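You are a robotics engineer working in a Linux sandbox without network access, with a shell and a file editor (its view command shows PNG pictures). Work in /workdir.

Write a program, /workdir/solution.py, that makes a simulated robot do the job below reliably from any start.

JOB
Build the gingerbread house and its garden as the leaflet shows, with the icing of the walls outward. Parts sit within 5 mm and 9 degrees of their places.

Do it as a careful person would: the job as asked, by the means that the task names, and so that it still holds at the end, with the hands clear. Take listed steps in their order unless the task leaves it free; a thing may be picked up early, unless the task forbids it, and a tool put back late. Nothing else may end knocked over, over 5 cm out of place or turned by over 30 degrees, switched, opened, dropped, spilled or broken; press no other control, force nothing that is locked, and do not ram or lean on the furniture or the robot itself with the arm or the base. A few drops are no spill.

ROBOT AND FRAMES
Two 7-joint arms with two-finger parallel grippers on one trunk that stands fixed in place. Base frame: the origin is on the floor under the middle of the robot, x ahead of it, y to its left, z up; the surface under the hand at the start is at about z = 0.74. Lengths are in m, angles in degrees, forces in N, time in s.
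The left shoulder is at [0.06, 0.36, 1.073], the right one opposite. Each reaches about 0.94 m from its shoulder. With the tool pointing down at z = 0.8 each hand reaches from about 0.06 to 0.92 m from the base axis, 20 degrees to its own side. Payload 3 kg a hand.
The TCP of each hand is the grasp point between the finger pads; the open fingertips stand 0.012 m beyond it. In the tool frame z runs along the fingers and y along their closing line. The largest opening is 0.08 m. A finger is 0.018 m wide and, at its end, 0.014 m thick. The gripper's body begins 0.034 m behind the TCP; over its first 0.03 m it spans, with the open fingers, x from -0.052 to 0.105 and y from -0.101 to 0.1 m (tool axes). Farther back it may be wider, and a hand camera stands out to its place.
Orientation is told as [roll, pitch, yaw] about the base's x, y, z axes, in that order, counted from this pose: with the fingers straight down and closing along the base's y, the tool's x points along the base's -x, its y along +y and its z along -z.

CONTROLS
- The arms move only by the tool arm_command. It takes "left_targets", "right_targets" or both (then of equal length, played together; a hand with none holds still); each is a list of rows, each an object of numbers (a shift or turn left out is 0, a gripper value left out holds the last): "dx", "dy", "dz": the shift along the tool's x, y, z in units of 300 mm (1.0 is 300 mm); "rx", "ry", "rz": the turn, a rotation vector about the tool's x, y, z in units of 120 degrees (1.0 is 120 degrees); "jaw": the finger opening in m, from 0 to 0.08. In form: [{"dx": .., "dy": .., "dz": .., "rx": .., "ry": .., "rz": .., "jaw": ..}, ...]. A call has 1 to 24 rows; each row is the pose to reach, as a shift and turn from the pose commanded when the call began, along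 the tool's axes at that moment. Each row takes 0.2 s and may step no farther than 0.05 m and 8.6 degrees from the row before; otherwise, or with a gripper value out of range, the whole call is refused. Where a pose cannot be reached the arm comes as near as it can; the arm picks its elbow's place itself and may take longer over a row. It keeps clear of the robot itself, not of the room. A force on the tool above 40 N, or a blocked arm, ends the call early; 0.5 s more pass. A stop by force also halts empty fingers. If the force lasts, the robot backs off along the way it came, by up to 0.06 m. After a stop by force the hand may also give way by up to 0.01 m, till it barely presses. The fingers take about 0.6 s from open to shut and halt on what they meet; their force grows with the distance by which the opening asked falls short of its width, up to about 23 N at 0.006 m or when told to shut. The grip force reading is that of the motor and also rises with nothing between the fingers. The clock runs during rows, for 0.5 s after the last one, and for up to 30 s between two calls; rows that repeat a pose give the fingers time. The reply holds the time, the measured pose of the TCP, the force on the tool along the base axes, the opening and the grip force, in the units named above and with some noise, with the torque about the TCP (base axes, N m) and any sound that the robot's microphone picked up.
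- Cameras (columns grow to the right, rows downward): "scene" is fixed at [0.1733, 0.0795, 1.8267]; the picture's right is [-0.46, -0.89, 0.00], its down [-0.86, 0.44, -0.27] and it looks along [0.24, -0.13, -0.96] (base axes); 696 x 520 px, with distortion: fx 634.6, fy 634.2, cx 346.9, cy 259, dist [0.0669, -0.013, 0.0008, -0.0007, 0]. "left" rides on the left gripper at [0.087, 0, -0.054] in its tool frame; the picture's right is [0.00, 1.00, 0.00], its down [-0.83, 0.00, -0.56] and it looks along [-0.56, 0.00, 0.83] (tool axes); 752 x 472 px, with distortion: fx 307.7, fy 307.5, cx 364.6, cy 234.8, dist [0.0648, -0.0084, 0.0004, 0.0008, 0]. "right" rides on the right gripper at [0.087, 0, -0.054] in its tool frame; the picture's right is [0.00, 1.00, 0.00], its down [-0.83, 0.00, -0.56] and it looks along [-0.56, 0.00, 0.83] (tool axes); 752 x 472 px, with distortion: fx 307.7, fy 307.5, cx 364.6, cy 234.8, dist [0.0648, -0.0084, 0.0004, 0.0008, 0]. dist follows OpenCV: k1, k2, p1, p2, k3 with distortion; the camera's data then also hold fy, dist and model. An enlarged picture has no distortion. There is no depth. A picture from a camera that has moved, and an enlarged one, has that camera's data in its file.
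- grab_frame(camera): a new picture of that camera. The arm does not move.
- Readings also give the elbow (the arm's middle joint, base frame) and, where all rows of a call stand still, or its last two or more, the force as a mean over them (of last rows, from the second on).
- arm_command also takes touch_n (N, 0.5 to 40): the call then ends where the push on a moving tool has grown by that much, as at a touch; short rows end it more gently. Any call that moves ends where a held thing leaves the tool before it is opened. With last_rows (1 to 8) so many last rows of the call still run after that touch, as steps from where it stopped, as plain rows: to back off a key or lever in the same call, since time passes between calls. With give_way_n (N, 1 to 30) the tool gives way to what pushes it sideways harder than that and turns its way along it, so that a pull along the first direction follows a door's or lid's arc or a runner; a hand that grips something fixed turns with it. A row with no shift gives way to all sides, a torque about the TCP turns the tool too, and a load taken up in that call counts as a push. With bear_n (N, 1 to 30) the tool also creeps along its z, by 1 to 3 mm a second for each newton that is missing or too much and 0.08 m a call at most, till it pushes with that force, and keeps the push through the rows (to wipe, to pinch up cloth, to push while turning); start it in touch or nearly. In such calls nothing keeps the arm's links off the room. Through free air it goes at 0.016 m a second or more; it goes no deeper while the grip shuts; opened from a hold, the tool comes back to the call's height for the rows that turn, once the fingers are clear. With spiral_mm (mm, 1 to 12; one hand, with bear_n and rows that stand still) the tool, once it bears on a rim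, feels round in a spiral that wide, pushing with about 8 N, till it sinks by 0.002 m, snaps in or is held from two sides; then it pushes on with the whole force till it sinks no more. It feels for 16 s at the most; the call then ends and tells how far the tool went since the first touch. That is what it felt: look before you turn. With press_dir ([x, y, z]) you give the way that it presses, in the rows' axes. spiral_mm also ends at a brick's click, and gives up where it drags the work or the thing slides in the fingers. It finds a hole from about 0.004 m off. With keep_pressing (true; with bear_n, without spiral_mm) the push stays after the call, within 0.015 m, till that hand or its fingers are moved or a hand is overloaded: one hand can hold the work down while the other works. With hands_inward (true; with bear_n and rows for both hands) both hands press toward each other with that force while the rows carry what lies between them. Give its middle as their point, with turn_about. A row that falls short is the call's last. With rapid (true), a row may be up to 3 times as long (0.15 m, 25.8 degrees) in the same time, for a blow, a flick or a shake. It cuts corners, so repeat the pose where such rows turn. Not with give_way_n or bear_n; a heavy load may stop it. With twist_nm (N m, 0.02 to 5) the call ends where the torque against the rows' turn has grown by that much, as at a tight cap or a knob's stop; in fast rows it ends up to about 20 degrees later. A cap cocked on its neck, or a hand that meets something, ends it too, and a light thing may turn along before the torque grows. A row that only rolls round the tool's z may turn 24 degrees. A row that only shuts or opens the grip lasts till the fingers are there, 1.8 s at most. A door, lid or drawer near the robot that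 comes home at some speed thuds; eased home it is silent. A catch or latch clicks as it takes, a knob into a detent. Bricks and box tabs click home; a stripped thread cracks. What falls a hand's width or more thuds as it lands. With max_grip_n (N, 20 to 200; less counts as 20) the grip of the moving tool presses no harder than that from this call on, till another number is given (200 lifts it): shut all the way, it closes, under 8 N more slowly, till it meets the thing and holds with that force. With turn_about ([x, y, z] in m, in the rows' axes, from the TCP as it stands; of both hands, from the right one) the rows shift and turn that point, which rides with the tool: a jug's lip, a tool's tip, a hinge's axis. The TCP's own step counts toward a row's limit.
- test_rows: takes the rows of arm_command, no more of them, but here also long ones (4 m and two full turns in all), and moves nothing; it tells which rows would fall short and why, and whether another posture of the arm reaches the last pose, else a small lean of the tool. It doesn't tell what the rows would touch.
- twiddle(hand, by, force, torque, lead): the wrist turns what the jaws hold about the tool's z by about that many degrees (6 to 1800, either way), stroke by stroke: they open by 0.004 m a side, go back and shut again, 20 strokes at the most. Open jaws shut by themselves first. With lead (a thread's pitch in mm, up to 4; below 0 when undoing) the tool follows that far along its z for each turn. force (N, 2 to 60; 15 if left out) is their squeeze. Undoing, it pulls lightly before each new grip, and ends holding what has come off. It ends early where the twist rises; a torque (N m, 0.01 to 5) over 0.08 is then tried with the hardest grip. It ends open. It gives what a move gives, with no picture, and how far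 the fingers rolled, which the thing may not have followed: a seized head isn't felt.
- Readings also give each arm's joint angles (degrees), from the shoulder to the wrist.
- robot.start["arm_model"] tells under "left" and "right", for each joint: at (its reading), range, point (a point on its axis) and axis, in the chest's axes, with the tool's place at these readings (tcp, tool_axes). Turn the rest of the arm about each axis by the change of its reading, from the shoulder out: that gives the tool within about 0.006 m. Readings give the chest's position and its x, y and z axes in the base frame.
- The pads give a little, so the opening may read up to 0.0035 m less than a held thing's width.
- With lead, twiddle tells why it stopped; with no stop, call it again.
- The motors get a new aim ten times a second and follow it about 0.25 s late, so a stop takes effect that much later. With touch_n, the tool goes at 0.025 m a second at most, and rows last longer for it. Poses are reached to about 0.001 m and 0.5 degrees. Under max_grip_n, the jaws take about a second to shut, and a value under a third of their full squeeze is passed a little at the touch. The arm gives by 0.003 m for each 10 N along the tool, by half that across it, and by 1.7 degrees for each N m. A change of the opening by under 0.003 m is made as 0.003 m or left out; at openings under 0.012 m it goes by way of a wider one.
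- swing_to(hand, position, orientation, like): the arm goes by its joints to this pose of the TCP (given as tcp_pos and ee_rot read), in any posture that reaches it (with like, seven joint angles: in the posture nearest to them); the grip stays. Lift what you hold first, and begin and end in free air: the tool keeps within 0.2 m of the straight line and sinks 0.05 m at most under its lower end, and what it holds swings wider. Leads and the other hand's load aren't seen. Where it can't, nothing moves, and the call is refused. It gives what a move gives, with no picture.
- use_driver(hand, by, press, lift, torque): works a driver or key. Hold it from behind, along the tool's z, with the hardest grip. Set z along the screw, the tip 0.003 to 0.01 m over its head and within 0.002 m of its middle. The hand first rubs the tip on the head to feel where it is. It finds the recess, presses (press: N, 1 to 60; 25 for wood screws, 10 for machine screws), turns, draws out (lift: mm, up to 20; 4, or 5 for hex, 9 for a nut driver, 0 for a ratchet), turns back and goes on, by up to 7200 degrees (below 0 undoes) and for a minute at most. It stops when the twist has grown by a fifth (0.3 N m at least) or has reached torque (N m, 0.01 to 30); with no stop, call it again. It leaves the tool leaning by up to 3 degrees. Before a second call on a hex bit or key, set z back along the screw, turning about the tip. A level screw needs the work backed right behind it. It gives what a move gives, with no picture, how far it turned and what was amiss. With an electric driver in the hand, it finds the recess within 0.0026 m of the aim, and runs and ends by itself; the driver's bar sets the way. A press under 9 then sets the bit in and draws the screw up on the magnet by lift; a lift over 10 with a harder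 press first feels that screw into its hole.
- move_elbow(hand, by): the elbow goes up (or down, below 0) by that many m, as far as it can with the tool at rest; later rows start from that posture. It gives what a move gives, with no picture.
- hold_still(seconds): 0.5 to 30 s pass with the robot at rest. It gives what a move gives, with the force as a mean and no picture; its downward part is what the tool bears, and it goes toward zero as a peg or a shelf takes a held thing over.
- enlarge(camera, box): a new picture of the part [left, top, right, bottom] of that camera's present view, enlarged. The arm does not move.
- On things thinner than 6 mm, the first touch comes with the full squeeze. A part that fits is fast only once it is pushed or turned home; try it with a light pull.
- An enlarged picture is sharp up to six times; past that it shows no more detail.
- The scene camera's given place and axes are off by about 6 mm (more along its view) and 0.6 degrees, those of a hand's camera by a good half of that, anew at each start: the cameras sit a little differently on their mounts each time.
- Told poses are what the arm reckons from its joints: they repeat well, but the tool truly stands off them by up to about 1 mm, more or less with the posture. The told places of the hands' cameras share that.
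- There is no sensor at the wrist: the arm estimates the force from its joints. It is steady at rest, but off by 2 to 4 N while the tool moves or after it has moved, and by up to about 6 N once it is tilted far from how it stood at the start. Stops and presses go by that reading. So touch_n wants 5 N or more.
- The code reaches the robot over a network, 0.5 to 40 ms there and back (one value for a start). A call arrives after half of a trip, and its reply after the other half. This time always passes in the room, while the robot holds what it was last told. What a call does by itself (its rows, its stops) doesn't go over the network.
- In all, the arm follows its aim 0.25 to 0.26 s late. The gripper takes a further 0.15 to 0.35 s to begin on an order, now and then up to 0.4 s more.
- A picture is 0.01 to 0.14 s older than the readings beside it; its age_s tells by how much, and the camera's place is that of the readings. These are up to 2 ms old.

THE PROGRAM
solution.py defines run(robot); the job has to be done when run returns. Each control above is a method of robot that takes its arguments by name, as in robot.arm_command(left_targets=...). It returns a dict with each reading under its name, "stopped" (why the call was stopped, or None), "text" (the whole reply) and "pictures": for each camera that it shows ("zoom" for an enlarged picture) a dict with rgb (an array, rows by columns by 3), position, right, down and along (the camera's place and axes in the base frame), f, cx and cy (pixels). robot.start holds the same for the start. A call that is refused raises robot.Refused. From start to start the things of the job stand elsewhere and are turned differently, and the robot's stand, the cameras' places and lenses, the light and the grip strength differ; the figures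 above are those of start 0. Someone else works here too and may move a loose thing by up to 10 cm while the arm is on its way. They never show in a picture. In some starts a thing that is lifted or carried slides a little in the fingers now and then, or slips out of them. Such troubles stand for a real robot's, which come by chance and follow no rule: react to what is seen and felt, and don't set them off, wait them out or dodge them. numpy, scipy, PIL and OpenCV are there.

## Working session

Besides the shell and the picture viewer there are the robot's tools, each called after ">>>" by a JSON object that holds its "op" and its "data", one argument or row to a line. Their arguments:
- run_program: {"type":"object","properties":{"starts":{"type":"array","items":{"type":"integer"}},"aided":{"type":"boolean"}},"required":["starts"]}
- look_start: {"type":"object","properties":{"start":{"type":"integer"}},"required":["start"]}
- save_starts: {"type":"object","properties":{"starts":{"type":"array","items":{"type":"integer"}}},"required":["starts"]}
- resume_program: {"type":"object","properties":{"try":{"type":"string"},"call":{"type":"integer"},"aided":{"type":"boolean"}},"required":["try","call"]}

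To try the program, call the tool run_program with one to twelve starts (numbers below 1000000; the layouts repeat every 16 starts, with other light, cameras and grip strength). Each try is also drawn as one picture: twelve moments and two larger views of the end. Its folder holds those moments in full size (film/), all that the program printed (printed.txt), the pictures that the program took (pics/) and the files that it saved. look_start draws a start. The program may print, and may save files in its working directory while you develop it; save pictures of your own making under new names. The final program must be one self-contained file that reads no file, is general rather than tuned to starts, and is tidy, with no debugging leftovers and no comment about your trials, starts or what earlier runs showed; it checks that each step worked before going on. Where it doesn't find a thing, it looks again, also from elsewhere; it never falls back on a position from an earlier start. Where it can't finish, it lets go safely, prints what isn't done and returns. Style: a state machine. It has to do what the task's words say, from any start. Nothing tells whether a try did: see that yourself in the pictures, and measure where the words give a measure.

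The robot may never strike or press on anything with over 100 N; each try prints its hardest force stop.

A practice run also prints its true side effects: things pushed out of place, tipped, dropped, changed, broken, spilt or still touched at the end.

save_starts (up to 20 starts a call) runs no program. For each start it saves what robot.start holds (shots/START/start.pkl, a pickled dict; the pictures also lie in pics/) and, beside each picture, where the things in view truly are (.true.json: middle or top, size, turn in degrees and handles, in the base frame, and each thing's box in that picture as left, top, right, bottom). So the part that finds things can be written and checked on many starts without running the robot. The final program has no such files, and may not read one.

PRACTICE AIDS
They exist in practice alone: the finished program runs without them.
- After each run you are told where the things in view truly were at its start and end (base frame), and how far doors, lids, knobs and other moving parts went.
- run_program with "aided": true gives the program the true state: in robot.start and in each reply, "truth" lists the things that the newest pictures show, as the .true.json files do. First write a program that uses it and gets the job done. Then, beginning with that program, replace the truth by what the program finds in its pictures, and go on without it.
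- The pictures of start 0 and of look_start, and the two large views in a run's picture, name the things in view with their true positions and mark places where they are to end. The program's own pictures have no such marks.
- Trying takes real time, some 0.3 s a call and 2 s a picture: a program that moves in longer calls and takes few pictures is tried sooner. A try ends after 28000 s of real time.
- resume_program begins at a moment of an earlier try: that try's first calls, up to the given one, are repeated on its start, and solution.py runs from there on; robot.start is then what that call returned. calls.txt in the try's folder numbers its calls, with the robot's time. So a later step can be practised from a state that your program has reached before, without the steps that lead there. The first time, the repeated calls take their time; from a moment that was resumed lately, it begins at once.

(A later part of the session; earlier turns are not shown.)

```bash
cd /workdir; sed -n 232,345p dev/src/65_world.py
```

```text
            return self.judge(part, views)
        spread = self.STANDING if part.shape.colours[0] == GINGER else (1.5, 1.5, 0.7, 3, 3, 20)
        return fit(part, views, self.scene(part), spread, axes=part.mouth)

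    def fit_loose(self, part, views, pose):
        """The fit of a loose part near a pose.  On the white base, the lollipop's stick has no outline to go by."""
        scene = self.scene(part)
        found = refine(part.kind, reconsidered(part.kind, pose, views, scene), views, scene, self.floor)
        if part.kind is not LOLLY or not ground(found.pose[:3, 3], [self.base], 0.0):
            return found
        flat = shifted(LOLLY.rests[0], (*found.pose[:2, 3], self.base.pose[2, 3]))
        flat = fit(Body(LOLLIPOP, swivelled(flat, views, scene)[0]), views, scene, (5, 5, 0.6, 0.3, 0.3, 1),
                   axes=frame(flat[:3, 3]))
        options = [(*swivelled(option.pose, views, scene), option.quality + bonus)
                   for option, bonus in ((flat, 0.1), (found, 0))]
        pose, _, quality = max(options, key=lambda option: option[1] + option[2])
        return found._replace(pose=pose, quality=quality)

    def gather(self, views, count, middle, radius, distances, slants, worth, witness=None):
        """Adds views of a place until there are count of them, each from the viewpoint that is then worth most.

        They are taken by the nearer arm if it can, or else by the witness, a planner for the arm that holds nothing.
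        """
        for arm in [witness.arm] if witness else sorted(self.nearest_arms(middle), key=lambda arm: bool(arm.load)):
            if len(views) < count and not witness:
                self.park(arm.other)
            planner = witness or self.planner(arm)
            while len(views) < count and planner.visit(planner.viewpoints(middle, distances, slants, worth)):
                views.append(arm.look(middle if radius else None, radius))

    def views_of(self, points, scene, count, distances, slants, radius):
        """Views that show most of the points, from different sides."""
        views, middle = [], points.mean(0)

        def worth(camera):
            apart = min([angle(middle - camera.origin, middle - view.origin) for view in views], default=0)
            return 4 * camera.sees(points, scene, 8).mean() + 2 * ramp(apart, 0, 60)

        self.gather(views, count, middle, radius, distances, slants, worth)
        if len(views) < 2:
            raise Setback("a place cannot be looked at")
        return views

    def study(self, part):
        """Close views of a part from different sides."""
        return self.views_of(part.marks, self.scene(part), 2, (210, 270), (15, 35, 50), part.shape.radius + 25)

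    def examine(self, part, view, witness=None):
        """Two views, corrected by the base, that add most to what a given view tells about a part; and that view."""
        views, scene, point, told = [view] if view else [], self.scene(part) + self.leaflets, part.foot, {}

        def worth(camera):
            told.update({seen: seen.information(part, scene, point) for seen in views if seen not in told})
            known = np.diag([3.0, 3, 3, 6, 6, 6]) ** 2
            known = inverse(inverse(known) + sum(told.values()) + camera.information(part, scene, point))
            return -1.5 * np.log(np.diag(known) @ (1, 1, 0.4, 0.1, 0.1, 0.05 * (len(part.kind.spins) <= 2)))

        stations = ((300, 380, 460), (45, 57, 68)) if witness else ((230, 300), (20, 40, 58))
        self.gather(views, len(views) + 2, (part.centre + point) / 2, part.shape.radius + 45, *stations, worth, witness)
        for seen in views[bool(view):]:
            self.anchor(seen, point)
        return views[::-1]

    def anchor(self, view, point):
        """Corrects the view's pose by the base as it shows round a point, and returns the correction."""
        found = fit(self.base, [view], self.scene(self.base), (1, 1, 0.7, 0.03, 0.03, 0.15), (3, 2, 1.5), frame(point))
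        correction = self.base.pose @ inverse(found.pose)
        view.pose = correction @ view.pose
        return correction

    def follow(self, slab, views, least=1):
        """Follows a slab that was pushed a little, by more than least.  Returns whether the views show it there."""
        found = fit(slab, views, self.scene(slab), (5, 5, 0.7, 0.03, 0.03, 1.5), (10, 5, 2.5, 1.5))
        change, quality = offset(slab.pose, found.pose), found.quality if len(views) > 1 else found.last
        if quality > 0.4 and max(norm(change[:2]) / 2, abs(change[5]) / 0.8) > least:
            self.shift(slab, slab.pose @ frame((*change[:2], 0), rz=change[5]))
        return quality > 0.4

    def judge(self, part, views):
        """The fit of a part that should be built in."""
        scene = self.scene(part)
        if part.pegged:
            return fit_either(part, views, scene, (0.5, 0.5, 1, 1.5, 1.5, 3), (0.7, 0.7, 4, 6, 6, 10), 0.05, part.mouth)
        return fit_either(Body(part.shape, reconsidered(part.kind, part.pose, views, scene)), views, scene,
                          (0.7, 0.7, 1, 0.8, 0.8, 1.2), (3, 3, 4, 5, 5, 6), 0.2 if part.shape.radius < 20 else 0.08)

    def in_place(self, pose, step, strict):
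        """Whether a part at the pose has done the step; strictly, with a margin for the errors of the eye."""
        place = self.base.pose @ step.goal
        shift, turn = difference(step.kind.shape, pose, place)
        head = norm(pose[:3, 3] - place[:3, 3]) if step.kind is LOLLY else 0
        return ((shift < 3.8 and turn < 6 and head < 4.8 if strict else shift < 5 and turn < 9)
                and (len(step.kind.spins) > 1 or pose[:3, 1] @ place[:3, 1] > 0))


class Strategy:
    """Decides by which arm and grip a part is moved, and where it is laid down in between if one grip will not do."""

    def __init__(self, world):
        self.world = world

    def goal(self, step):
        base = self.world.base
        return Target(base.pose @ shifted(step.goal, (step.aside, 0, 0)), base, step.kind.depth, step.kind.drops, step)

    def planners(self, part, relief):
        return [Planner(arm, relief) for arm in self.world.nearest_arms(part.centre)]

    @staticmethod
    def cheapest(planners, kind, pickings, target, bound=np.inf):
        """The best plan of the nearer arm, unless the other has a much better one; or None."""
        plan = planners[0].plan(kind, pickings, target, bound)
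        if not plan or plan.cost > 5:
            return planners[1].plan(kind, pickings, target, plan.cost - 1.5 if plan else bound) or plan
```

```bash
cd /workdir; sed -n 1,270p dev/src/70_job.py
```

```text
# ------------------------------------------------------------------------------------------ job

State = Enum("State", "SURVEY NEXT CHOOSE SEARCH STUDY PLAN DRAG PICK HAND_OVER CARRY ALIGN MEASURE SEAT "
                      "STRAIGHTEN RELEASE VERIFY INSPECT RECOVER LET_GO PARK DONE")


class Job:
    """The state machine.  Each state is a method that returns the next state or raises a Setback.

    Any other error counts as a setback too, so that the job never ends with a part left in the hand.
    """

    PATIENCE = 12
    SLIP_TURNS = (-32, -17, 17, 32)

    def __init__(self, robot):
        self.world = World(Rig(robot))
        self.strategy = Strategy(self.world)
        self.surveyed, self.inspections = False, 0
        # The present step: the part that it needs, and the part that is being moved for it.
        self.step, self.setbacks, self.searches, self.redone = None, 0, 0, 0
        self.needed = self.part = self.last_seen = None
        # The present move: its plan, where the part came from, and how it is being set down.
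        self.route = self.origin = self.arm = self.wide = None
        self.stance = self.seat_pose = self.height = self.failed = None
        self.way, self.drift, self.failures, self.seatings, self.measures, self.short = UP, np.eye(4), 0, 0, 0, 0.0
        self.hold_doubted = self.witnessed = self.base_checked = False

    def run(self):
        state = State.SURVEY
        while state is not State.DONE:
            try:
                state = getattr(self, state.name.lower())()
            except Exception as setback:
                print(f"{self.step.kind.name if self.step else 'table'}, {state.name.lower()}: {setback}")
                self.setbacks, self.failed = self.setbacks + 1, state
                following = State.RECOVER if self.setbacks < self.PATIENCE + 3 else State.LET_GO
                state = {State.LET_GO: State.PARK, State.PARK: State.DONE}.get(state, following)
        for step in self.steps_left():
            print(f"Not done: {step.kind.name}")

    def steps_left(self):
        return [step for step in STEPS if not any(part.step is step for part in self.world.parts)]

    def candidates(self):
        return [part for part in self.world.unbuilt() if part.kind is self.step.kind]

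    @property
    def strict(self):
        """Whether a part that is only just within its bounds is still worth seating anew."""
        return self.redone < 4 and self.setbacks < 7

    # Finding out what to do.

    def survey(self):
        self.world.survey()
        self.surveyed = True
        return State.NEXT

    def next(self):
        left = self.steps_left()
        self.step, self.last_seen = left[0] if left else None, None
        self.setbacks = self.searches = self.redone = 0
        for arm in self.world.arms:
            arm.mishaps = []
        return State.CHOOSE if left else State.INSPECT

    def choose(self):
        """Of the parts that would do for the step, takes the easiest; but first one that is a hindrance."""
        parts = [part for part in self.candidates() if part.pose is not None]
        if self.setbacks >= self.PATIENCE:
            return State.PARK
        if len(parts) < len(self.candidates()) and not (parts and self.searches > 3):
            return State.SEARCH
        goal = self.strategy.goal(self.step)

        def effort(part):
            if norm(part.pose[:3, 3] - goal.pose[:3, 3]) < 45:
                return 0
            plan = self.strategy.direct(part, goal)
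            return plan.cost if plan else 99 + part.detours // 3 - part.centre[2] / 100 - part.pose[2, 2]

        self.needed = min(parts, key=effort) if len(parts) > 1 else parts[0]
        self.part = self.strategy.hindrance(self.step, self.needed) or self.needed
        return State.PLAN if self.part.slab is self.world.rack else State.STUDY

    def search(self):
        """Looks for the step's parts, first where one was last seen and then farther and farther from there."""
        world, from_rack = self.world, any(self.step.kind is kind for kind, _ in RACK_PARTS)
        near = self.last_seen if self.last_seen is not None else (world.rack if from_rack else world.board).centre
        places = [slab.centre + (x, 0, 0) for slab in world.slabs for x in (0, 150, -150)]
        places += [world.board.centre + (0, -170, 0), world.rack.centre + (0, 170, 0)]
        places = [near, *sorted(places, key=lambda place: norm((place - near)[:2]) + 150 * (norm((place - near)[:2]) < 70))]
        self.searches += 1
        if self.searches == 2:
            world.recheck()
        world.sweep(places[(self.searches - 1) % len(places)], world.unbuilt())
        for part in self.candidates():
            if part.pose is None and part.trace is not None:
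                world.pry(part)
        if all(part.pose is None for part in self.candidates()):
            raise Setback("not found")
        return State.CHOOSE

    def study(self):
        """Looks closely at the chosen part, to know just how it lies."""
        world, part = self.world, self.part
        if self.setbacks >= self.PATIENCE:
            return State.PARK
        self.last_seen = part.centre
        views = world.study(part)
        found = world.fit_part(part, views)
        if found.quality < 0.7 and not part.slab:
            other = world.discover(part, views, part.centre, part.shape.radius)
            if other and other.quality > max(found.quality + 0.1, 0.55) and norm(offset(part.pose, other.pose)[:3]) > 25:
                part.pose, self.setbacks = other.pose, self.setbacks + 0.5
                return State.STUDY
            found = other if other and other.quality > found.quality + 0.1 else found
        if found.quality > (0.35 if part.slab else 0.55):
            part.pose = found.pose
            world.face(part, views)
            return State.PLAN
        self.setbacks += 0.5
        if world.recheck():
            return State.CHOOSE
        part.pose, part.slab, self.searches = None, None, 0
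        return State.SEARCH

    def plan(self):
        """Plans to bring the part to its place, to set it down in a better way first or to clear what hinders it."""
        part, strategy, due = self.part, self.strategy, self.part is self.needed
        goal = strategy.goal(next(step for step in self.steps_left() if step.kind is part.kind))
        if due and self.world.in_place(part.pose, self.step, False):
            self.route = None if self.world.in_place(part.pose, self.step, self.strict) else strategy.direct(part, goal)
            if self.route and self.route.cost < 12:
                return State.PICK
            part.slab, part.step = self.world.base, self.step
            return State.NEXT
        self.route = strategy.route(part, goal, None if due else self.needed)
        if self.route:
            drag = self.route.pick.cost + self.setbacks > 11 and part.detours < 3 and strategy.drag(part)
            return State.DRAG if drag and drag.stance.cost < 0 else State.PICK
        if strategy.within_reach(part):
            part.detours += 1
            raise Setback(f"no grip would bring the {part.kind.name} to a free place")
        self.part = strategy.obstacle(part) or part
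        return State.DRAG if self.part is part else State.STUDY

    # Moving a part.

    def approach(self, arm, stance, opening):
        """Brings the hand over the part and looks at it once more.  Returns the tool's pose for it, None if it is gone."""
        world, part = self.world, self.part
        self.arm, self.wide, self.way, self.height, self.last_seen = arm, opening, stance.way, None, part.centre
        arm.mishaps.append(stance.tool)
        arm.grip(opening)
        above = shifted(backed_off(stance.tool, self.way), 35 * self.way)
        joints = arm.chain.follow(stance.joints, above)
        world.bring(arm, above, stance.joints if joints is None else joints)
        view = arm.look(part.centre, part.shape.radius + 15)
        found = fit(part, [view], world.scene(part), (1, 1, 0.3, 0.3, 0.3, 1), (4, 2.5, 1.5), frame(part.centre))
        if found.quality < 0.4 and view.fill(part, world.scene(part))[1] > 0.25:
            self.setbacks += 1
            return None
        return shifted(stance.tool, (found.quality > 0.4) * (moved(found.pose, part.shape.centre) - part.centre))

    def drag(self):
        """Slides a part that lies too tight for a grip to where there is room, with the shut fingers."""
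        world, part, drag = self.world, self.part, self.strategy.drag(self.part)
        part.detours += 1
        if not drag:
            raise Setback(f"no grip would do for the {part.kind.name}")
        arm, tool = drag.arm, self.approach(drag.arm, drag.stance, 0)
        if tool is None:
            return State.STUDY
        arm.move(backed_off(tool, self.way), 5, touch=10)
        arm.move(tool, 2.5, touch=8)
        if drag.push[2]:
            arm.glide(raised(tool, -9), 0.8, touch=5)
            arm.glide(raised(arm.tool, -0.6), 0.6)
        arm.glide(shifted(arm.tool, drag.shift + 5 * drag.push * (1, 1, 0)), 3, touch=11 if drag.push[2] else 7)
        arm.glide(shifted(arm.tool, -4 * drag.push), 2)
        part.pose, self.setbacks = shifted(part.pose, (arm.tool - tool)[:3, 3] * (1, 1, 0)), self.setbacks + 1
        self.open_and_rise()
        world.sweep(part.centre, world.unbuilt())
        return State.CHOOSE

    def grasp(self, arm, hold):
        """Closes the fingers on the part, which then is the arm's load."""
        part = self.part
        arm.pinch(hold.width)
        if not (arm.gripping() and 0.9 * hold.width - 3 < arm.opening < hold.width + 2.5):
            raise Setback(f"the fingers closed to {arm.opening:.0f} mm")
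        part.shape = part.kind.shape.squashed(hold.tool[:3, 1], min((arm.opening + 0.3 + arm.squeeze / 50) / hold.width, 1))
        arm.load, arm.held, self.failures, self.seatings, self.drift = part, inverse(hold.tool), 0, 0, np.eye(4)

    def pick(self):
        """Grips the part and lifts it, unless it only needs to be righted."""
        part, (_, arm, hold, stance, target, relay) = self.part, self.route
        tool = self.approach(arm, stance, hold.width + 2 * stance.gap)
        if tool is None:
            return State.STUDY
        arm.move(backed_off(tool, self.way), 5, touch=10)
        arm.move(tool, 2.5, touch=8)
        self.grasp(arm, hold)
        arm.mishaps.pop()
        self.hold_doubted, self.base_checked = target.depth > 10 and (part.pegged or not part.slab), False
        self.origin = Target(part.pose, part.slab, *((part.kind.depth, RETURN_DROPS) if part.slab else (0, LOOSE_DROPS)))
        if part.kind is LOLLY and target.step and part.slab is target.slab:
            for upright in self.world.relief(part).placings(LOLLY, hold.tool, hold.width, target):
                if norm(offset(arm.tool, upright.tool)) < 20 and not upright.drop:
                    self.stance = upright
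                    return State.STRAIGHTEN
        way, part.slab = part.pose[:3, 2] if part.slab and part.kind.depth else self.way, None
        arm.move(shifted(arm.tool, way * 25), 4)
        self.way = UP
        return State.HAND_OVER if relay else State.CARRY

    def hand_over(self):
        """Holds the part upright in the air, looks how it sits there, and takes it over from above with the other hand."""
        world, part, giver, (offer, posture, onward) = self.world, self.part, self.arm, self.route.relay
        taker, wide = onward.arm, onward.hold.width + 2 * onward.pick.gap
        self.check_hold()
        world.park(taker)
        world.bring(giver, offer, posture)
        self.check_hold()
        taker.grip(wide)
        above = raised(onward.pick.tool, 200)
        joints = taker.chain.follow(onward.pick.joints, above)
        if joints is None or not world.planner(taker).visit([(above, joints)]):
            raise Setback("the hands cannot meet")
        self.refit([taker.look(part.centre, part.shape.radius + 40), giver.look()], range(-75, 76, 15))
        slip = giver.tool @ giver.held @ self.route.hold.tool @ inverse(offer)
        near, tool = slip @ raised(onward.pick.tool, 50), slip @ onward.pick.tool
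        hand = np.vstack([moved(body.pose, body.shape.skin) for pose in (near, tool) for body in hand_bodies(pose, wide)])
        room = distance_to(hand_bodies(giver.tool, giver.opening), hand)
        if room < 1.5 or angle(tool[:3, 2], onward.pick.tool[:3, 2]) > 40:
            self.failures += 5
            raise Setback("the part has slipped too far to be taken over")
        try:
            taker.move(near, 15, touch=12)
            taker.move(tool, 2.5, touch=8)
            self.grasp(taker, onward.hold)
        except Setback:
            taker.grip(wide)
            taker.move(near, 5)
            taker.move(above)
            raise
        slab, pose = world.vacancies(part.kind)[0]
        self.arm, self.route, self.origin = taker, onward, Target(pose, slab, part.kind.depth, RETURN_DROPS)
        giver.load, self.hold_doubted = None, True
        giver.grip(self.wide)
        giver.move(giver.tool @ frame((0, 0, -60)), 5)
        taker.move(raised(taker.tool, 150))
        return State.CARRY

    def check_hold(self):
        if not self.arm.gripping():
            raise Setback("the part slipped out of the fingers")
        self.part.pose = self.drift @ self.arm.tool @ self.arm.held

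    def tool_at(self, height, askew=False):
        """Where the tool has to be told to go for the held part to stand at a height over its place."""
        middle = frame(self.seat_pose[:3, 3])
        pose = raised(middle @ frame(rz=askew * self.route.target.turn) @ inverse(middle) @ self.seat_pose, height)
        return inverse(self.drift) @ pose @ inverse(self.arm.held)

    def carry(self):
```

```bash
cd /workdir; sed -n 270,520p dev/src/70_job.py; cat dev/show.py | head -50
```

```text
    def carry(self):
        """Brings the part over its place, to where it hangs clear of all round it."""
        world, arm, part, target = self.world, self.arm, self.part, self.route.target
        self.drift, self.measures, self.witnessed = np.eye(4), 0, False
        self.check_hold()
        planner = world.planner(arm)
        placings = planner.relief.placings(part.kind, inverse(arm.held), self.route.hold.width, target)
        self.stance = planner.best_stance(placings)
        if not self.stance:
            self.failures += 5
            raise Setback("the part cannot be set down with this grip")
        self.seat_pose, self.wide = self.stance.tool @ arm.held, self.route.hold.width + 2 * self.stance.gap
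        heights = np.arange(target.depth + 12 + 20 * self.hold_doubted, 150, 4)
        poses = np.array([self.tool_at(height, True) @ arm.held for height in heights])
        self.height = heights[np.argmax(planner.relief.clearance(moved(poses, part.kind.shape.skin)) >= 7)]
        above = self.tool_at(self.height, True)
        arm.mishaps.append(self.stance.tool)
        if norm(offset(arm.tool, above)) < 25:
            arm.move(above, 4, touch=10)
        else:
            joints = arm.chain.follow(self.stance.joints, above)
            world.bring(arm, above, self.stance.joints if joints is None else joints)
        arm.mishaps.pop()
        return State.ALIGN

    # Setting a part down.

    def look_at_place(self):
        """The view from the hand.  On the base, it tells how far the hand truly stands off its told pose."""
        world, view, before = self.world, self.arm.look(), self.world.base.pose
        if self.route.target.slab is world.base and angle(view.origin - self.route.target.mouth, UP) < 70:
            if world.follow(world.base, [view]):
                self.seat_pose = world.base.pose @ inverse(before) @ self.seat_pose
                self.drift = world.anchor(view, self.seat_pose[:3, 3])
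            elif not self.base_checked:
                self.base_checked = not world.recheck()
                raise Setback("the base was not seen in its place")
        return view

    def looks_at_place(self):
        """The same, after the view of the other hand if that still stands by as a witness."""
        views = [self.look_at_place()]
        if self.witnessed:
            place = moved(self.seat_pose, self.part.shape.centre)
            views.insert(0, self.arm.other.look(place, self.part.shape.radius + 55))
            self.world.anchor(views[0], place)
        return views

    def has_turned(self, views, margin):
        """Whether the views show the part to have turned in the fingers, as clearly as the margin asks."""
        self.check_hold()
        part, tool, scene = self.part, self.drift @ self.arm.tool, self.world.scene(self.part)
        believed = fit(part, views, scene, (0.5, 0.4, 0.5, 0.4, 0.6, 0.4), (2.5, 1.5), tool)
        rival = max((fit(Body(part.shape, tool @ frame(ry=turn) @ self.arm.held), views, scene, (1, 0.3, 1, 0.4, 4, 0.4),
                         (5, 3, 1.5), tool) for turn in self.SLIP_TURNS), key=lambda found: found.quality * found.support)
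        return (rival.quality > believed.quality + margin and rival.support > (1 + margin) * believed.support + 20 * margin
                and difference(part.kind.shape, rival.pose, part.pose)[1] > 8)

    def refit(self, views, turns):
        """Finds in the views how the held part sits in the fingers; it may have slid, or made one of the turns."""
        self.check_hold()
        arm, part, scene = self.arm, self.part, self.world.scene(self.part)
        tool = self.drift @ arm.tool
        guesses = [(0, reconsidered(part.kind, part.pose, views, scene)), (0.06, raised(part.pose, -7)),
                   (0.1, raised(part.pose, -14))]
        guesses += [(0.08, tool @ frame(ry=turn) @ arm.held) for turn in turns]
        spread = np.array([2, 0.6, 2, 2.5, 5, 2.5]) * (1 if len(views) > 1 else 0.3)
        fits = [(fit(Body(part.shape, pose), views, scene, spread, (6, 4, 2.5, 1.5), tool), doubt)
                for doubt, pose in guesses]
        found = max(fits, key=lambda pair: pair[0].quality - pair[1] * (1 + 20 / (pair[0].support + 1)))[0]
        if found.quality > 0.35:
            arm.held = inverse(tool) @ found.pose

    def align(self):
        """Checks the part against its place, and lowers it to just over the mouth."""
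        depth = self.route.target.depth
        self.check_hold()
        turned_away = self.has_turned([self.look_at_place()], 0.2 if self.measures else 0.08)
        if (turned_away or self.hold_doubted) and self.measures < 2:
            return State.MEASURE
        if self.height < depth + 25 or (self.failures > 1 and not self.route.target.slab):
            return State.SEAT
        self.arm.move(self.tool_at(self.height - 4, True), 3, touch=8)
        self.height = depth + 12
        self.arm.move(self.tool_at(self.height, True), 2.5, touch=7)
        return State.ALIGN

    def measure(self):
        """Finds how the part sits in the fingers, with the other hand's camera looking at it from the side."""
        world, arm, part = self.world, self.arm, self.part
        self.height = max(self.height, self.route.target.depth + 32)
        arm.move(self.tool_at(self.height, True), 5, touch=10)
        view = self.look_at_place()
        self.check_hold()
        witness = world.planner(arm.other)
        witness.others = np.array([arm.joints, self.stance.joints])
        views = world.examine(part, view, witness)
        self.refit(views, self.SLIP_TURNS)
        self.hold_doubted, self.witnessed, self.measures = False, len(views) > 1, self.measures + 1
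        return State.ALIGN

    def seat(self):
        """Lowers the part gently into its place; after two misses, each time a little to another side."""
        arm, target, drop = self.arm, self.route.target, self.stance.drop
        self.seatings += 1
        if self.seatings > 2:
            self.drift = shifted(self.drift, 1.4 * frame(rz=120 * self.seatings)[:3, 0])
        if not target.slab and self.failures:
            arm.glide(self.tool_at(drop), 1.5, 7)
            return State.RELEASE
        if target.turn:
            arm.move(self.tool_at(self.height - 2), 2, touch=10)
        arm.move(self.tool_at(max(target.depth, drop) + 5), 2, touch=7)
        goal = self.tool_at(drop)
        if not arm.glide(goal, 1.5, 7, self.tool_at(max(target.depth, drop) + 3)) and arm.tool[2, 3] > goal[2, 3] + 2:
            arm.glide(goal, 1.0, 9)
        self.check_hold()
        self.short = arm.tool[2, 3] - goal[2, 3]
        if self.short > np.clip(target.depth - 5.5 - drop, 2.5 if target.slab else 7, 8):
            raise Setback(f"the part was held up {self.short:.0f} mm over its place")
        if target.depth and self.seatings < 4 and self.has_turned(self.looks_at_place(), 0.2):
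            raise Setback("the part has turned in the fingers")
        return State.RELEASE

    def straighten(self):
        """Rights the lollipop that leans in its hole, without lifting it."""
        self.seat_pose, self.wide = self.stance.tool @ self.arm.held, self.route.hold.width + 2 * self.stance.gap
        self.short, self.witnessed = 0, False
        self.look_at_place()
        self.arm.move(self.tool_at(0), 1.2, touch=10)
        self.check_hold()
        return State.RELEASE

    def open_and_rise(self):
        arm = self.arm
        if arm.load:
            arm.load.shape, arm.load = arm.load.kind.shape, None
        arm.grip(self.wide)
        arm.move(backed_off(arm.tool, self.way), 5)
        arm.move(shifted(arm.tool, 35 * self.way), 10)
        self.way = UP

    def release(self):
        """Lets go.  The lollipop is first leaned on the rim of its wide hole, so that it does not topple across it."""
        arm, part, target = self.arm, self.part, self.route.target
        if part.kind is LOLLY and target.step:
            across = unit(np.cross(arm.tool[:3, 1], UP))
            arm.glide(shifted(arm.tool, across * np.copysign(3.3, -across @ self.origin.pose[:3, 2])), 1.2)
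        part.pose, part.slab, part.detours = self.seat_pose, target.slab, part.detours + (not target.step)
        self.open_and_rise()
        if target is self.origin:
            self.last_seen, self.searches = self.world.base.centre, 0
            return State.SEARCH
        return State.VERIFY if target.step else State.CHOOSE

    def verify(self):
        """Checks that the part sits in its place: from the hands as they stand and, in any doubt, from the side."""
        world, part = self.world, self.part
        views = self.looks_at_place()
        part.pose = shifted(self.seat_pose, -self.step.aside * world.base.pose[:3, 0])
        found, bar = world.judge(part, views), 0.6
        if found.quality < bar or self.short > 2 or not world.in_place(found.pose, self.step, True):
            found = world.judge(part, world.examine(part, views[-1]))
            bar = 0.45 if self.short > 2 else 0.2 if part.kind.depth > 10 else 0.38
        if found.quality < bar or not world.in_place(found.pose, self.step, self.strict):
            self.redone += 1
            self.condemn(part, found)
            raise Setback("the part does not sit in its place")
        part.pose, part.step = found.pose, self.step
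        return State.NEXT

    def condemn(self, part, found):
        """Takes back the belief that the part is built in."""
        near = norm(found.pose[:3, 3] - part.pose[:3, 3]) < 12 and part.kind.depth > 10
        part.pose, part.slab, part.step = found.pose if found.quality > 0.4 else None, part.slab if near else None, None

    def inspect(self):
        """Looks over the whole house from the top down, and does again what is no longer in its place.

        A part cannot have moved while one that rests on it is still in its place.
        """
        world = self.world
        self.inspections += 1
        if self.inspections > 4:
            return State.PARK
        points = np.vstack([part.marks[::8] for part in world.parts])
        views = world.views_of(points, world.scene(), 4, (300,), (30, 50), None)
        if not world.follow(world.base, views) and world.recheck():
            return State.INSPECT
        for view in views:
            world.anchor(view, world.base.centre)
        faults = {}
        for part in (part for step in STEPS[::-1] for part in world.parts if part.step is step):
            if any(part.bears(other) for other in world.parts if other not in faults):
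                continue
            found, strict = world.judge(part, views), part.kind is LOLLY and self.inspections < 3
            if found.quality < 0.45 or not world.in_place(found.pose, part.step, strict):
                closer = world.examine(part, None)
                found = world.judge(part, closer)
                missing = any(fill < 0.4 and shown > 0.3 for fill, shown in (view.fill(part, world.scene(part))
                                                                             for view in closer))
                if missing or (found.quality > 0.5 and not world.in_place(found.pose, part.step, strict)):
                    faults[part] = found
        for part, found in faults.items():
            print(f"{part.kind.name}: no longer in its place")
            self.condemn(part, found)
        return State.NEXT if self.steps_left() else State.PARK

    # When things go wrong, and at the end.

    def recover(self):
        """After a setback: tries again with the part if it is still held, or puts it back; else begins the step anew."""
        arm = self.arm
        if not self.surveyed:
            return State.SURVEY if self.setbacks < 3 else State.PARK
        if arm and arm.load and arm.gripping():
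            if self.height and norm((arm.tool @ arm.held - self.seat_pose)[:2, 3]) < 15:
                arm.move(raised(arm.tool, max(self.tool_at(self.height)[2, 3] - arm.tool[2, 3], 0)), 3)
            self.hold_doubted = True
            self.failures += {State.HAND_OVER: 3, State.CARRY: 2}.get(self.failed, 1)
            if self.failures >= 5 or (self.setbacks >= self.PATIENCE and self.route.target.step):
                arm.mishaps.append(self.route.pick.tool)
                self.check_hold()
                tried = self.route.target is self.origin
                self.origin = self.strategy.refuge(arm, self.route.hold.width, self.origin, tried)
                self.route, self.failures, self.seatings = self.route._replace(target=self.origin, relay=None), 0, 0
            return State.HAND_OVER if self.route.relay else State.CARRY
        if arm and arm.load:
            self.part.pose, self.part.slab, self.last_seen, self.searches = None, None, arm.tool[:3, 3], 0
            arm.glide(raised(arm.tool, 5), 5)
            self.open_and_rise()
            return State.SEARCH
        if arm and arm.tool[2, 3] < self.world.table + 160:
            self.open_and_rise()
        return State.CHOOSE if self.step else State.INSPECT

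    def let_go(self):
        """Lowers what is still held until it touches something, and leaves it there."""
        if self.arm and self.arm.load:
            self.arm.glide(raised(self.arm.tool, self.world.table + 15 - self.arm.tool[2, 3]), 3, touch=6)
            self.open_and_rise()
        return State.PARK

    def park(self):
        for arm in self.world.arms:
            self.world.park(arm)
        return State.DONE


def run(robot):
    Job(robot).run()
"""show.py RUN idx idx ... : overlays of recorded fits -> pics/a.png ; 'f' prefix = full picture"""
from off import *
import glob,sol
def load(run):
    d=glob.glob(f'/workdir/runs/*{run}')[-1]; return d,pickle.load(open(d+'/rec.pkl','rb'))
def unpack(L): return [Body(getattr(sol,n),p) for n,p in L]
def views(d,r):
    out=[]
    for v in r['views']:
        calls=[l.split() for l in open(d+'/calls.txt') if l[0].isdigit()]
        k=[int(l[0]) for l in calls if l[3] in('grab_frame','enlarge')].index(v['n'])
        f=sorted((g for g in glob.glob(d+'/pics/*.png') if '/000_' not in g),key=lambda g:int(os.path.basename(g).split('_')[0]))[k]
        p=dict(rgb=cv2.imread(f)[...,::-1],f=v['focus'][0],fy=v['focus'][1],cx=v['middle'][0]+.5,cy=v['middle'][1]+.5,dist=v['lens'])
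        out.append(View(p,v['pose'],unpack(v['hands']),v['gain'])); out[-1].n=v['n']
    return out
if __name__=='__main__':
    ims=[];full=False
    for a in sys.argv[1:]:
        if 'start' in a: d,R=load(a); continue
        full=a[0]=='f'; k=int(a.lstrip('f')); r=R['rec'][k]; sh=getattr(sol,r['name']); b=Body(sh.squashed(*r['sq']) if r.get('sq') else sh,r['pose']); sc=unpack(r['scene'])
        for v in views(d,r):
            im=draw(v,[b]+sc,[b]+sc) if full else draw(v,[b],sc,crop=b,size=380)
            ims.append(label(im,f"#{k} {r['who']} {r['name']} v{v.n} q{r['q']:.2f}"))
    grid(ims,2 if full else min(4,len(ims)))
```

```bash
cd /workdir; sed -n 224,236p dev/src/65_world.py; sed -n 227,344p dev/src/30_vision.py; grep -n "GUMDROP\|GUM" dev/src/*.py; grep -n "pegged" dev/src/40_parts.py; grep -n "class Part" -A45 dev/src/40_parts.py
```

```text
            if back > front + 15:
                part.pose = sides[1] @ inverse(AS_WALL[part.shape])

    def fit_part(self, part, views):
        """The fit of a part near where it is believed to be, standing in its hole or lying loose."""
        if part.slab is None:
            return self.fit_loose(part, views, part.pose)
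        if not part.kind.depth:
            return self.judge(part, views)
        spread = self.STANDING if part.shape.colours[0] == GINGER else (1.5, 1.5, 0.7, 3, 3, 20)
        return fit(part, views, self.scene(part), spread, axes=part.mouth)

    def fit_loose(self, part, views, pose):
Fit = namedtuple("Fit", "pose quality last support covariance")
FREE = (10, 10, 10, 20, 20, 20)
SLIDING = (10, 10, 0.01, 0.02, 0.02, 5)


def fit(body, views, scene, spread=FREE, reaches=(5, 3, 2, 1.5), axes=None):
    """Moves the body's outline onto the edges in the views.

    spread is how far it may shift along and turn about the given axes (else its own).  The result's quality,
    from 0 to 1, tells how well all views agree with it, and last the same for the last view alone.
    """
    axes = shifted(body.pose, body.centre - body.pose[:3, 3]) if axes is None else axes
    start, count = inverse(axes) @ body.pose, len(views)
    prior = np.r_[spread, np.repeat([0.7] * (count - 1) + [0.15], 3)] ** -2.0
    state, information = np.zeros(6 + 3 * count), np.diag(prior)

    def as_seen(k):
        return Body(body.shape, axes @ shifted(twist(state[:6]), state[6 + 3 * k:9 + 3 * k]) @ start)

    def misses(k, edges):
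        points = moved(as_seen(k).pose, edges.point)
        return points, ((points - edges.seen) * edges.normal).sum(1)

    found = {}
    for reach in reaches:
        found = {k: edges for k, view in enumerate(views) if (edges := view.edges(as_seen(k), scene, reach))}
        for tolerance in np.array([0.6, 0.35, 0.2, 0.2]) * reach:
            information, pull = np.diag(prior), -prior * state
            for k, edges in found.items():
                points, miss = misses(k, edges)
                normals = edges.normal @ axes[:3, :3]
                slopes = np.zeros((len(miss), len(state)))
                slopes[:, :3] = slopes[:, 6 + 3 * k:9 + 3 * k] = normals
                slopes[:, 3:6] = np.radians(np.cross(moved(inverse(axes), points) - state[:3], normals))
                weight = 1 / (1 + (miss / max(tolerance, 0.6 * edges.pixel)) ** 2) ** 1.5
                weight *= min(1, 60 / edges.expected) / (0.15 + 0.4 * edges.pixel) ** 2
                information += slopes.T * weight @ slopes
                pull -= slopes.T * weight @ miss
            state += np.linalg.solve(information, pull)
    scores = np.zeros((count, 3))
    for k, edges in found.items():
        support = ramp(np.abs(misses(k, edges)[1]) / (0.3 + 0.7 * edges.pixel), 2, 1).sum()
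        fill, shown = views[k].fill(as_seen(k), scene)
        scores[k] = *np.multiply((min(support / edges.expected, 1), support), ramp(fill, 0.1, 0.75)), shown
    quality = scores[:, 0] @ scores[:, 2] / max(scores[:, 2].sum(), 0.25)
    return Fit(axes @ twist(state[:6]) @ start, quality, scores[-1, 0], scores[:, 1].sum(), inverse(information)[:6, :6])


def fit_either(body, views, scene, tight, loose, margin, axes=None):
    """The fit within the tight spread, unless one within the loose spread is better by the margin."""
    near = fit(body, views, scene, tight, (2.5, 1.5), axes)
    far = fit(body, views, scene, loose, (8, 5, 3, 2, 1.5), axes)
    return far if far.quality > near.quality + margin else near


def plan_view(views, colour, xs, ys, z):
    """What the views show of a colour on a level, as an array over (y, x) from -1 to 1; 0 where none sees it."""
    points = np.stack(np.broadcast_arrays(xs[None, :], ys[:, None], z), -1)
    values = np.array([view.sample(view.map(colour), points)[0] for view in views])
    return np.float32(values.sum(0) / np.maximum((values != 0).sum(0), 1))


def match_template(views, colour, z, template, area, step, yaws, count=1):
    """The best places and turns, as (score, pose), of a template on a level: a function of x and y to weights."""
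    xs, ys = np.arange(*area[0], step), np.arange(*area[1], step)
    top = plan_view(views, colour, xs, ys, z)
    x, y = np.meshgrid(*[np.arange(-int(230 / step), int(230 / step) + 1) * step] * 2)
    best, turn = np.full(top.shape, -1, np.float32), np.zeros(top.shape)
    for yaw in yaws:
        cos, sin = np.cos(np.radians(yaw)), np.sin(np.radians(yaw))
        weights = np.float32(template(cos * x + sin * y, cos * y - sin * x))
        score = cv2.filter2D(top, -1, weights / np.abs(weights).sum(), borderType=cv2.BORDER_CONSTANT)
        turn[score > best] = yaw
        best = np.maximum(best, score)
    peaks = []
    for _ in range(count):
        row, column = np.unravel_index(np.argmax(best), best.shape)
        peaks.append((best[row, column], frame((xs[column], ys[row], z), rz=turn[row, column])))
        best[np.hypot(xs - xs[column], ys[:, None] - ys[row]) < 200] = -1
    return peaks


def slab_template(shape):
    """Weights for the top of a slab: for its face, against a band round it and against its holes."""
    def weights(x, y):
        beyond = np.maximum(np.abs(x) - shape.corners[:, 0].max(), np.abs(y) - shape.corners[:, 1].max())
        result = np.select([beyond < -20, beyond < 0, beyond < 16], [0.25, 1.0, -1.0])
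        for hole in shape.holes:
            (x0, y0, _), (x1, y1, _) = hole.min(0), hole.max(0)
            result[(x > x0) & (x < x1) & (y > y0) & (y < y1)] = -4
        return result
    return weights


def leaflet_template(x, y):
    """Weights for the foot of a leaflet that leans toward +y."""
    return np.select([(np.abs(x) < 205) & (y > 0) & (y < 30), (np.abs(x) < 228) & (y > -22) & (y < 8)], [1.0, -1.0])


def calibrate(shots, base):
    """The errors of the cameras' mounts, the offsets of the arms and the pose of the base.

    Each shot is (arm number, pose of the camera as told, fit of the base in its picture).
    """
    jitter = np.diag([0.35, 0.35, 0.35, 0.06, 0.06, 0.06]) ** 2
    whiten = [np.linalg.cholesky(np.linalg.inv(2 * found.covariance + jitter)).T for _, _, found in shots]
    spread = np.array([4, 4, 5, 0.6, 0.6, 0.6] * 2 + [1.0] * 6 + [50, 50, 1.0, 20])

    def unpack(x):
        return twist(x[:12].reshape(2, 6)), x[12:18].reshape(2, 3), base @ frame(x[18:21], rz=x[21])

    def errors(x):
        mounts, shifts, pose = unpack(x)
        misses = [weight @ offset(found.pose, told @ inverse(shifted(told @ mounts[arm], shifts[arm])) @ pose)
                  for (arm, told, found), weight in zip(shots, whiten)]
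        return np.concatenate(misses + [x / spread])

    return unpack(least_squares(errors, np.zeros(22), loss="soft_l1", f_scale=2.0).x)
dev/src/20_shapes.py:168:GUMDROP_PROFILE = [(8.5, 0), (9, 1), (8.6, 14), (7.8, 17.5), (6.2, 20)]
dev/src/20_shapes.py:169:RED_GUMDROP = Shape([(turned(GUMDROP_PROFILE), RED)], spins=24)
dev/src/20_shapes.py:170:GREEN_GUMDROP = Shape([(turned(GUMDROP_PROFILE), GREEN)], spins=24)
dev/src/40_parts.py:141:RED_DROP = gumdrop_kind("red gumdrop", RED_GUMDROP)
dev/src/40_parts.py:142:GREEN_DROP = gumdrop_kind("green gumdrop", GREEN_GUMDROP)
197:    def pegged(self):
172:class Part(Body):
173-    """A part of the kit: where it is believed to be, the slab that it stands in and the step that it has done.
174-
175-    While it is lost, its trace is where something of its colour was last seen.
176-    """
177-
178-    def __init__(self, kind, slab, pose):
179-        super().__init__(kind.shape, pose)
180-        self.kind, self.slab, self.step, self.trace, self.detours = kind, slab, None, None, 0
181-
182-    @property
183-    def marks(self):
184-        return moved(self.pose, self.shape.core)
185-
186-    @property
187-    def foot(self):
188-        """The end of the part that goes into a hole; else its middle."""
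189-        return moved(self.pose, (0, 0, self.shape.corners[:, 2].min())) if self.kind.depth else self.centre
190-
191-    @property
192-    def mouth(self):
193-        """The part's axes, at the height of the top of the slab that it stands in."""
194-        return shifted(self.pose, self.pose[:3, 2] * (self.slab.pose[2, 3] - self.pose[2, 3]))
195-
196-    @property
197-    def pegged(self):
198-        return any(self.kind is kind for kind in PEGGED)
199-
200-    def bears(self, other):
201-        """Whether another part rests on this one in the finished house."""
202-        load = TREE_TOP if self.kind is TREE_FOOT else ROOF_PANEL if self.shape in (GABLE, WALL) else None
203-        return other.kind is load and norm((other.centre - self.centre)[:2]) < 64
204-
205-    def tipped(self, share):
206-        """The part's pose on the ground at the origin, when it has fallen by a share of the way to its nearest rest."""
207-        ups = (np.array(self.kind.rests)[:, None] @ self.kind.spins)[..., 2, :3].reshape(-1, 3) @ self.pose[:3, :3].T
208-        turn = Rotation.align_vectors([UP], [UP + share * (ups[np.argmax(ups[:, 2])] - UP)])[0].as_rotvec(degrees=True)
209-        return resting(self.kind.shape, twist(np.r_[0, 0, 0, turn]) @ shifted(self.pose, -self.marks.mean(0)))
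210-
211-    def layings(self):
212-        """The poses in which the part may be laid down: those of its kind, then ones from which it falls to rest."""
213-        return [*(self.kind.layings or self.kind.rests), *map(self.tipped, (0.65, 0.35, 0))]
214-
215-
216-def swivelled(pose, views, scene):
217-    """The lollipop's pose, turned about its head to where the views show the streak of its stick; and how clearly."""
```

```bash
cd /workdir; d=$(ls -d runs/075*172); grep -n -i "gumdrop" $d/printed.txt | tail -60
```

```text
(no output)
```

```bash
cd /workdir; d=$(ls -d runs/075*172); echo $d; ls $d; tail -60 $d/printed.txt | cut -c1-200; sed -n 105,145p dev/src/40_parts.py; sed -n 225,260p dev/src/40_parts.py
```

```text
runs/075_start172
calls.txt
film
film.png
log.txt
pics
printed.txt
rec.pkl
solution.py
    grips = holds(shape, 8, [(0, z, 0.4 * rank) for rank, z in enumerate(heights)], tilts)
    grips += both_ways(shape, foot[0], [(9.5, foot[1], 0), (11, foot[1], 1.5)], (90,), ACROSS)
    return Kind(name, shape, grips, spins, depth, drops, LYING_PLATE)


FRONT_GABLE = plate_kind("front gable", GABLE, (70, 76), (60, -11.5), (0, 15, -15))
BACK_GABLE = FRONT_GABLE._replace(name="back gable")
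SIDE_WALL = plate_kind("side wall", WALL, (44, 48, 52), (48, -11.5))
TREE_FOOT = plate_kind("lower tree half", LOWER_TREE, (38, 42, 48), (28, -11.5), (0, 15, -15), LOWER_TREE.spins)
TREE_TOP = plate_kind("upper tree half", UPPER_TREE, (62, 65, 68, 71, 74), (62, 1), (0, 15, -15), UPPER_TREE.spins, 33,
                      ((5, 0), (9, 0.2), (13, 0.4), (17, 0.8), (21, 1.5)))
FENCE_PANEL = plate_kind("fence", FENCE, (18, 22, 26, 29, 32), (44, -11.5), (0, 15, -15, 30, -30, 45, -45))
ROOF_PANEL = Kind("roof panel", ROOF,
                  holds(ROOF, 20, [(0, 22, 0)]) + holds(ROOF, 20, [(0, 22, 1)], plane=ACROSS)
                  + holds(ROOF, 20, [(0, 24, 1.2)], (18, -18, 35, -35)),
                  ROOF.spins, 0, ((2.0, 0),), (frame(),), [resting(ROOF, frame(rx=tilt)) for tilt in (0, 25, 50, 70)])
SUGAR_STICK = Kind("sugar stick", STICK,
                   holds(STICK, 14, [(x, z, cost + abs(z) / 25) for x, cost in ((6, 0), (7.5, 0.6), (9, 2))
                                     for z in (0, -20, 20, -40, 40)], (90,))
                   + holds(STICK, 14, [(9.5, z, 1.5 + abs(z) / 25) for z in (0, -20, 20, -40, 40)], (62, 118)),
                   STICK.spins, 0, ((2.5, 0), (4.5, 0.4), (6.5, 1.5)), (frame((0, 0, 7), ry=90),))
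CANDY_CANE = Kind("candy cane", CANE,
                  holds(CANE, 9.8, [(4, 48, 0), (8, 54, 0.1), (12, 55, 0.3), (17, 54, 0.5), (12, 60, 0.9)],
                        (0, 15, -15, 30, -30))
                  + both_ways(CANE, 33.8, [(0, 47, 0.5)], (10, 20, 30), frame((12, 0, 0), rz=90))
                  + both_ways(CANE, 33.8, [(8.5, 44, 2), (11.5, 45, 3)], (45, 90), frame((12, 0, 0), rz=90))
                  + both_ways(CANE, 9.8, [(8.7, z, 2.5) for z in (-6, 10, 24)], (90,), ACROSS),
                  ONE_WAY, 14, SLOT_DROPS, (frame((0, 0, 4.9), rx=90), frame((0, 0, 4.9), rx=-90)))
LOLLY = Kind("lollipop", LOLLIPOP,
             holds(LOLLIPOP, 10, [(0, 3, 0), (4, 4, 0.3), (-4, 4, 0.3)], (0, 20, -20, 35, -35, 50, -50, 65, -65, 80, -80))
             + both_ways(LOLLIPOP, 29.3, [(0, 0, 0), (9, 0, 0), (11.7, 1, 0), (11.7, 2.5, 0)], (40, 50, 60, 90), ACROSS,
                         ((-5, 0, 0), (5, 0, 0)))
             + [hold for turn, aside in ((25, 0), (45, 1), (60, 5)) for sign in (1, -1)
                for hold in both_ways(LOLLIPOP, 29.3, [(9, aside, 0.5 + aside / 4)], (90,),
                                      frame(ry=sign * turn) @ ACROSS)],
             LOLLIPOP.spins, 14, ((0, 0), (4, 1), (8, 2)), (frame((0, 0, 5), rx=90), frame((0, 0, 15), ry=77.2)))
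RED_DROP = gumdrop_kind("red gumdrop", RED_GUMDROP)
GREEN_DROP = gumdrop_kind("green gumdrop", GREEN_GUMDROP)

# The steps of the leaflet, in the base's frame: x to the right as seen from the garden, y to the back.
# The icing of a plate is on its -y face.  A side wall comes down askew, since it only just fits between the gables.
    """The pose, or one too far off for a fit to find, if that suits several views clearly better.

    The sugar stick may lie elsewhere along its length, and the lollipop's stick may point another way.
    """
    if kind is SUGAR_STICK and len(views) > 1:
        fits = {shift: fit(Body(STICK, pose @ frame((0, 0, shift))), views, scene, (2, 2, 3, 2, 2, 1), (5, 3, 1.5))
                for shift in range(-56, 57, 8)}
        best = max(fits.values(), key=lambda found: found.quality)
        return best.pose if best.quality > max(fits[0].quality + 0.06, 0.4) else pose
    if kind is LOLLY and len(views) > 1:
        own, other = (fit(Body(LOLLIPOP, guess), views, scene, (3, 3, 3, 8, 8, 8), axes=guess)
                      for guess in (pose, swivelled(pose, views, scene)[0]))
        return other.pose if other.support > 1.2 * own.support + 5 and other.quality > own.quality - 0.1 else pose
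    return pose


def refine(kind, pose, views, scene, floor, again=True):
    """The best fit of a loose part near a pose; where the part could rest flat on the ground, that is preferred."""
    shape, free = kind.shape, fit(Body(kind.shape, pose), views, scene)
    turn, sink, doubt = (181, 15, 0.2) if shape.radius < 20 else (25, 7, 0.05)
    centre, rests, scores = moved(free.pose, shape.centre), [], [(free.quality - doubt, free)]
    options = [frame(rz=yaw) @ rest for rest in kind.rests for yaw in range(0, 360, 5)]
    for rest in sorted(options, key=lambda option: difference(shape, option, free.pose)[1]):
        if difference(shape, rest, free.pose)[1] < turn and all(difference(shape, rest, old)[1] > 40 for old in rests):
            rests.append(rest)
    for rest, level in itertools.product(rests, np.unique(floor(centre + box((-4, 4), (-4, 4), (0,))))):
        middle = moved(rest, shape.centre)
        if abs(level + middle[2] - centre[2]) < sink:
            rest = shifted(rest, np.r_[centre[:2] - middle[:2], level])
            found = fit(Body(shape, rest), views, scene, (5, 5, 0.6, 0.3, 0.3, 25), (5, 3.5, 2, 1.5),
                        frame(moved(rest, shape.centre)))
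            scores.append((found.quality - 0.1 * (rest[2, 2] < -0.9), found))
    best = max(scores, key=lambda pair: pair[0])[1]
    if again and difference(shape, best.pose, free.pose)[0] > 2.5:
        return refine(kind, best.pose, views, scene, floor, False)
    return best
```

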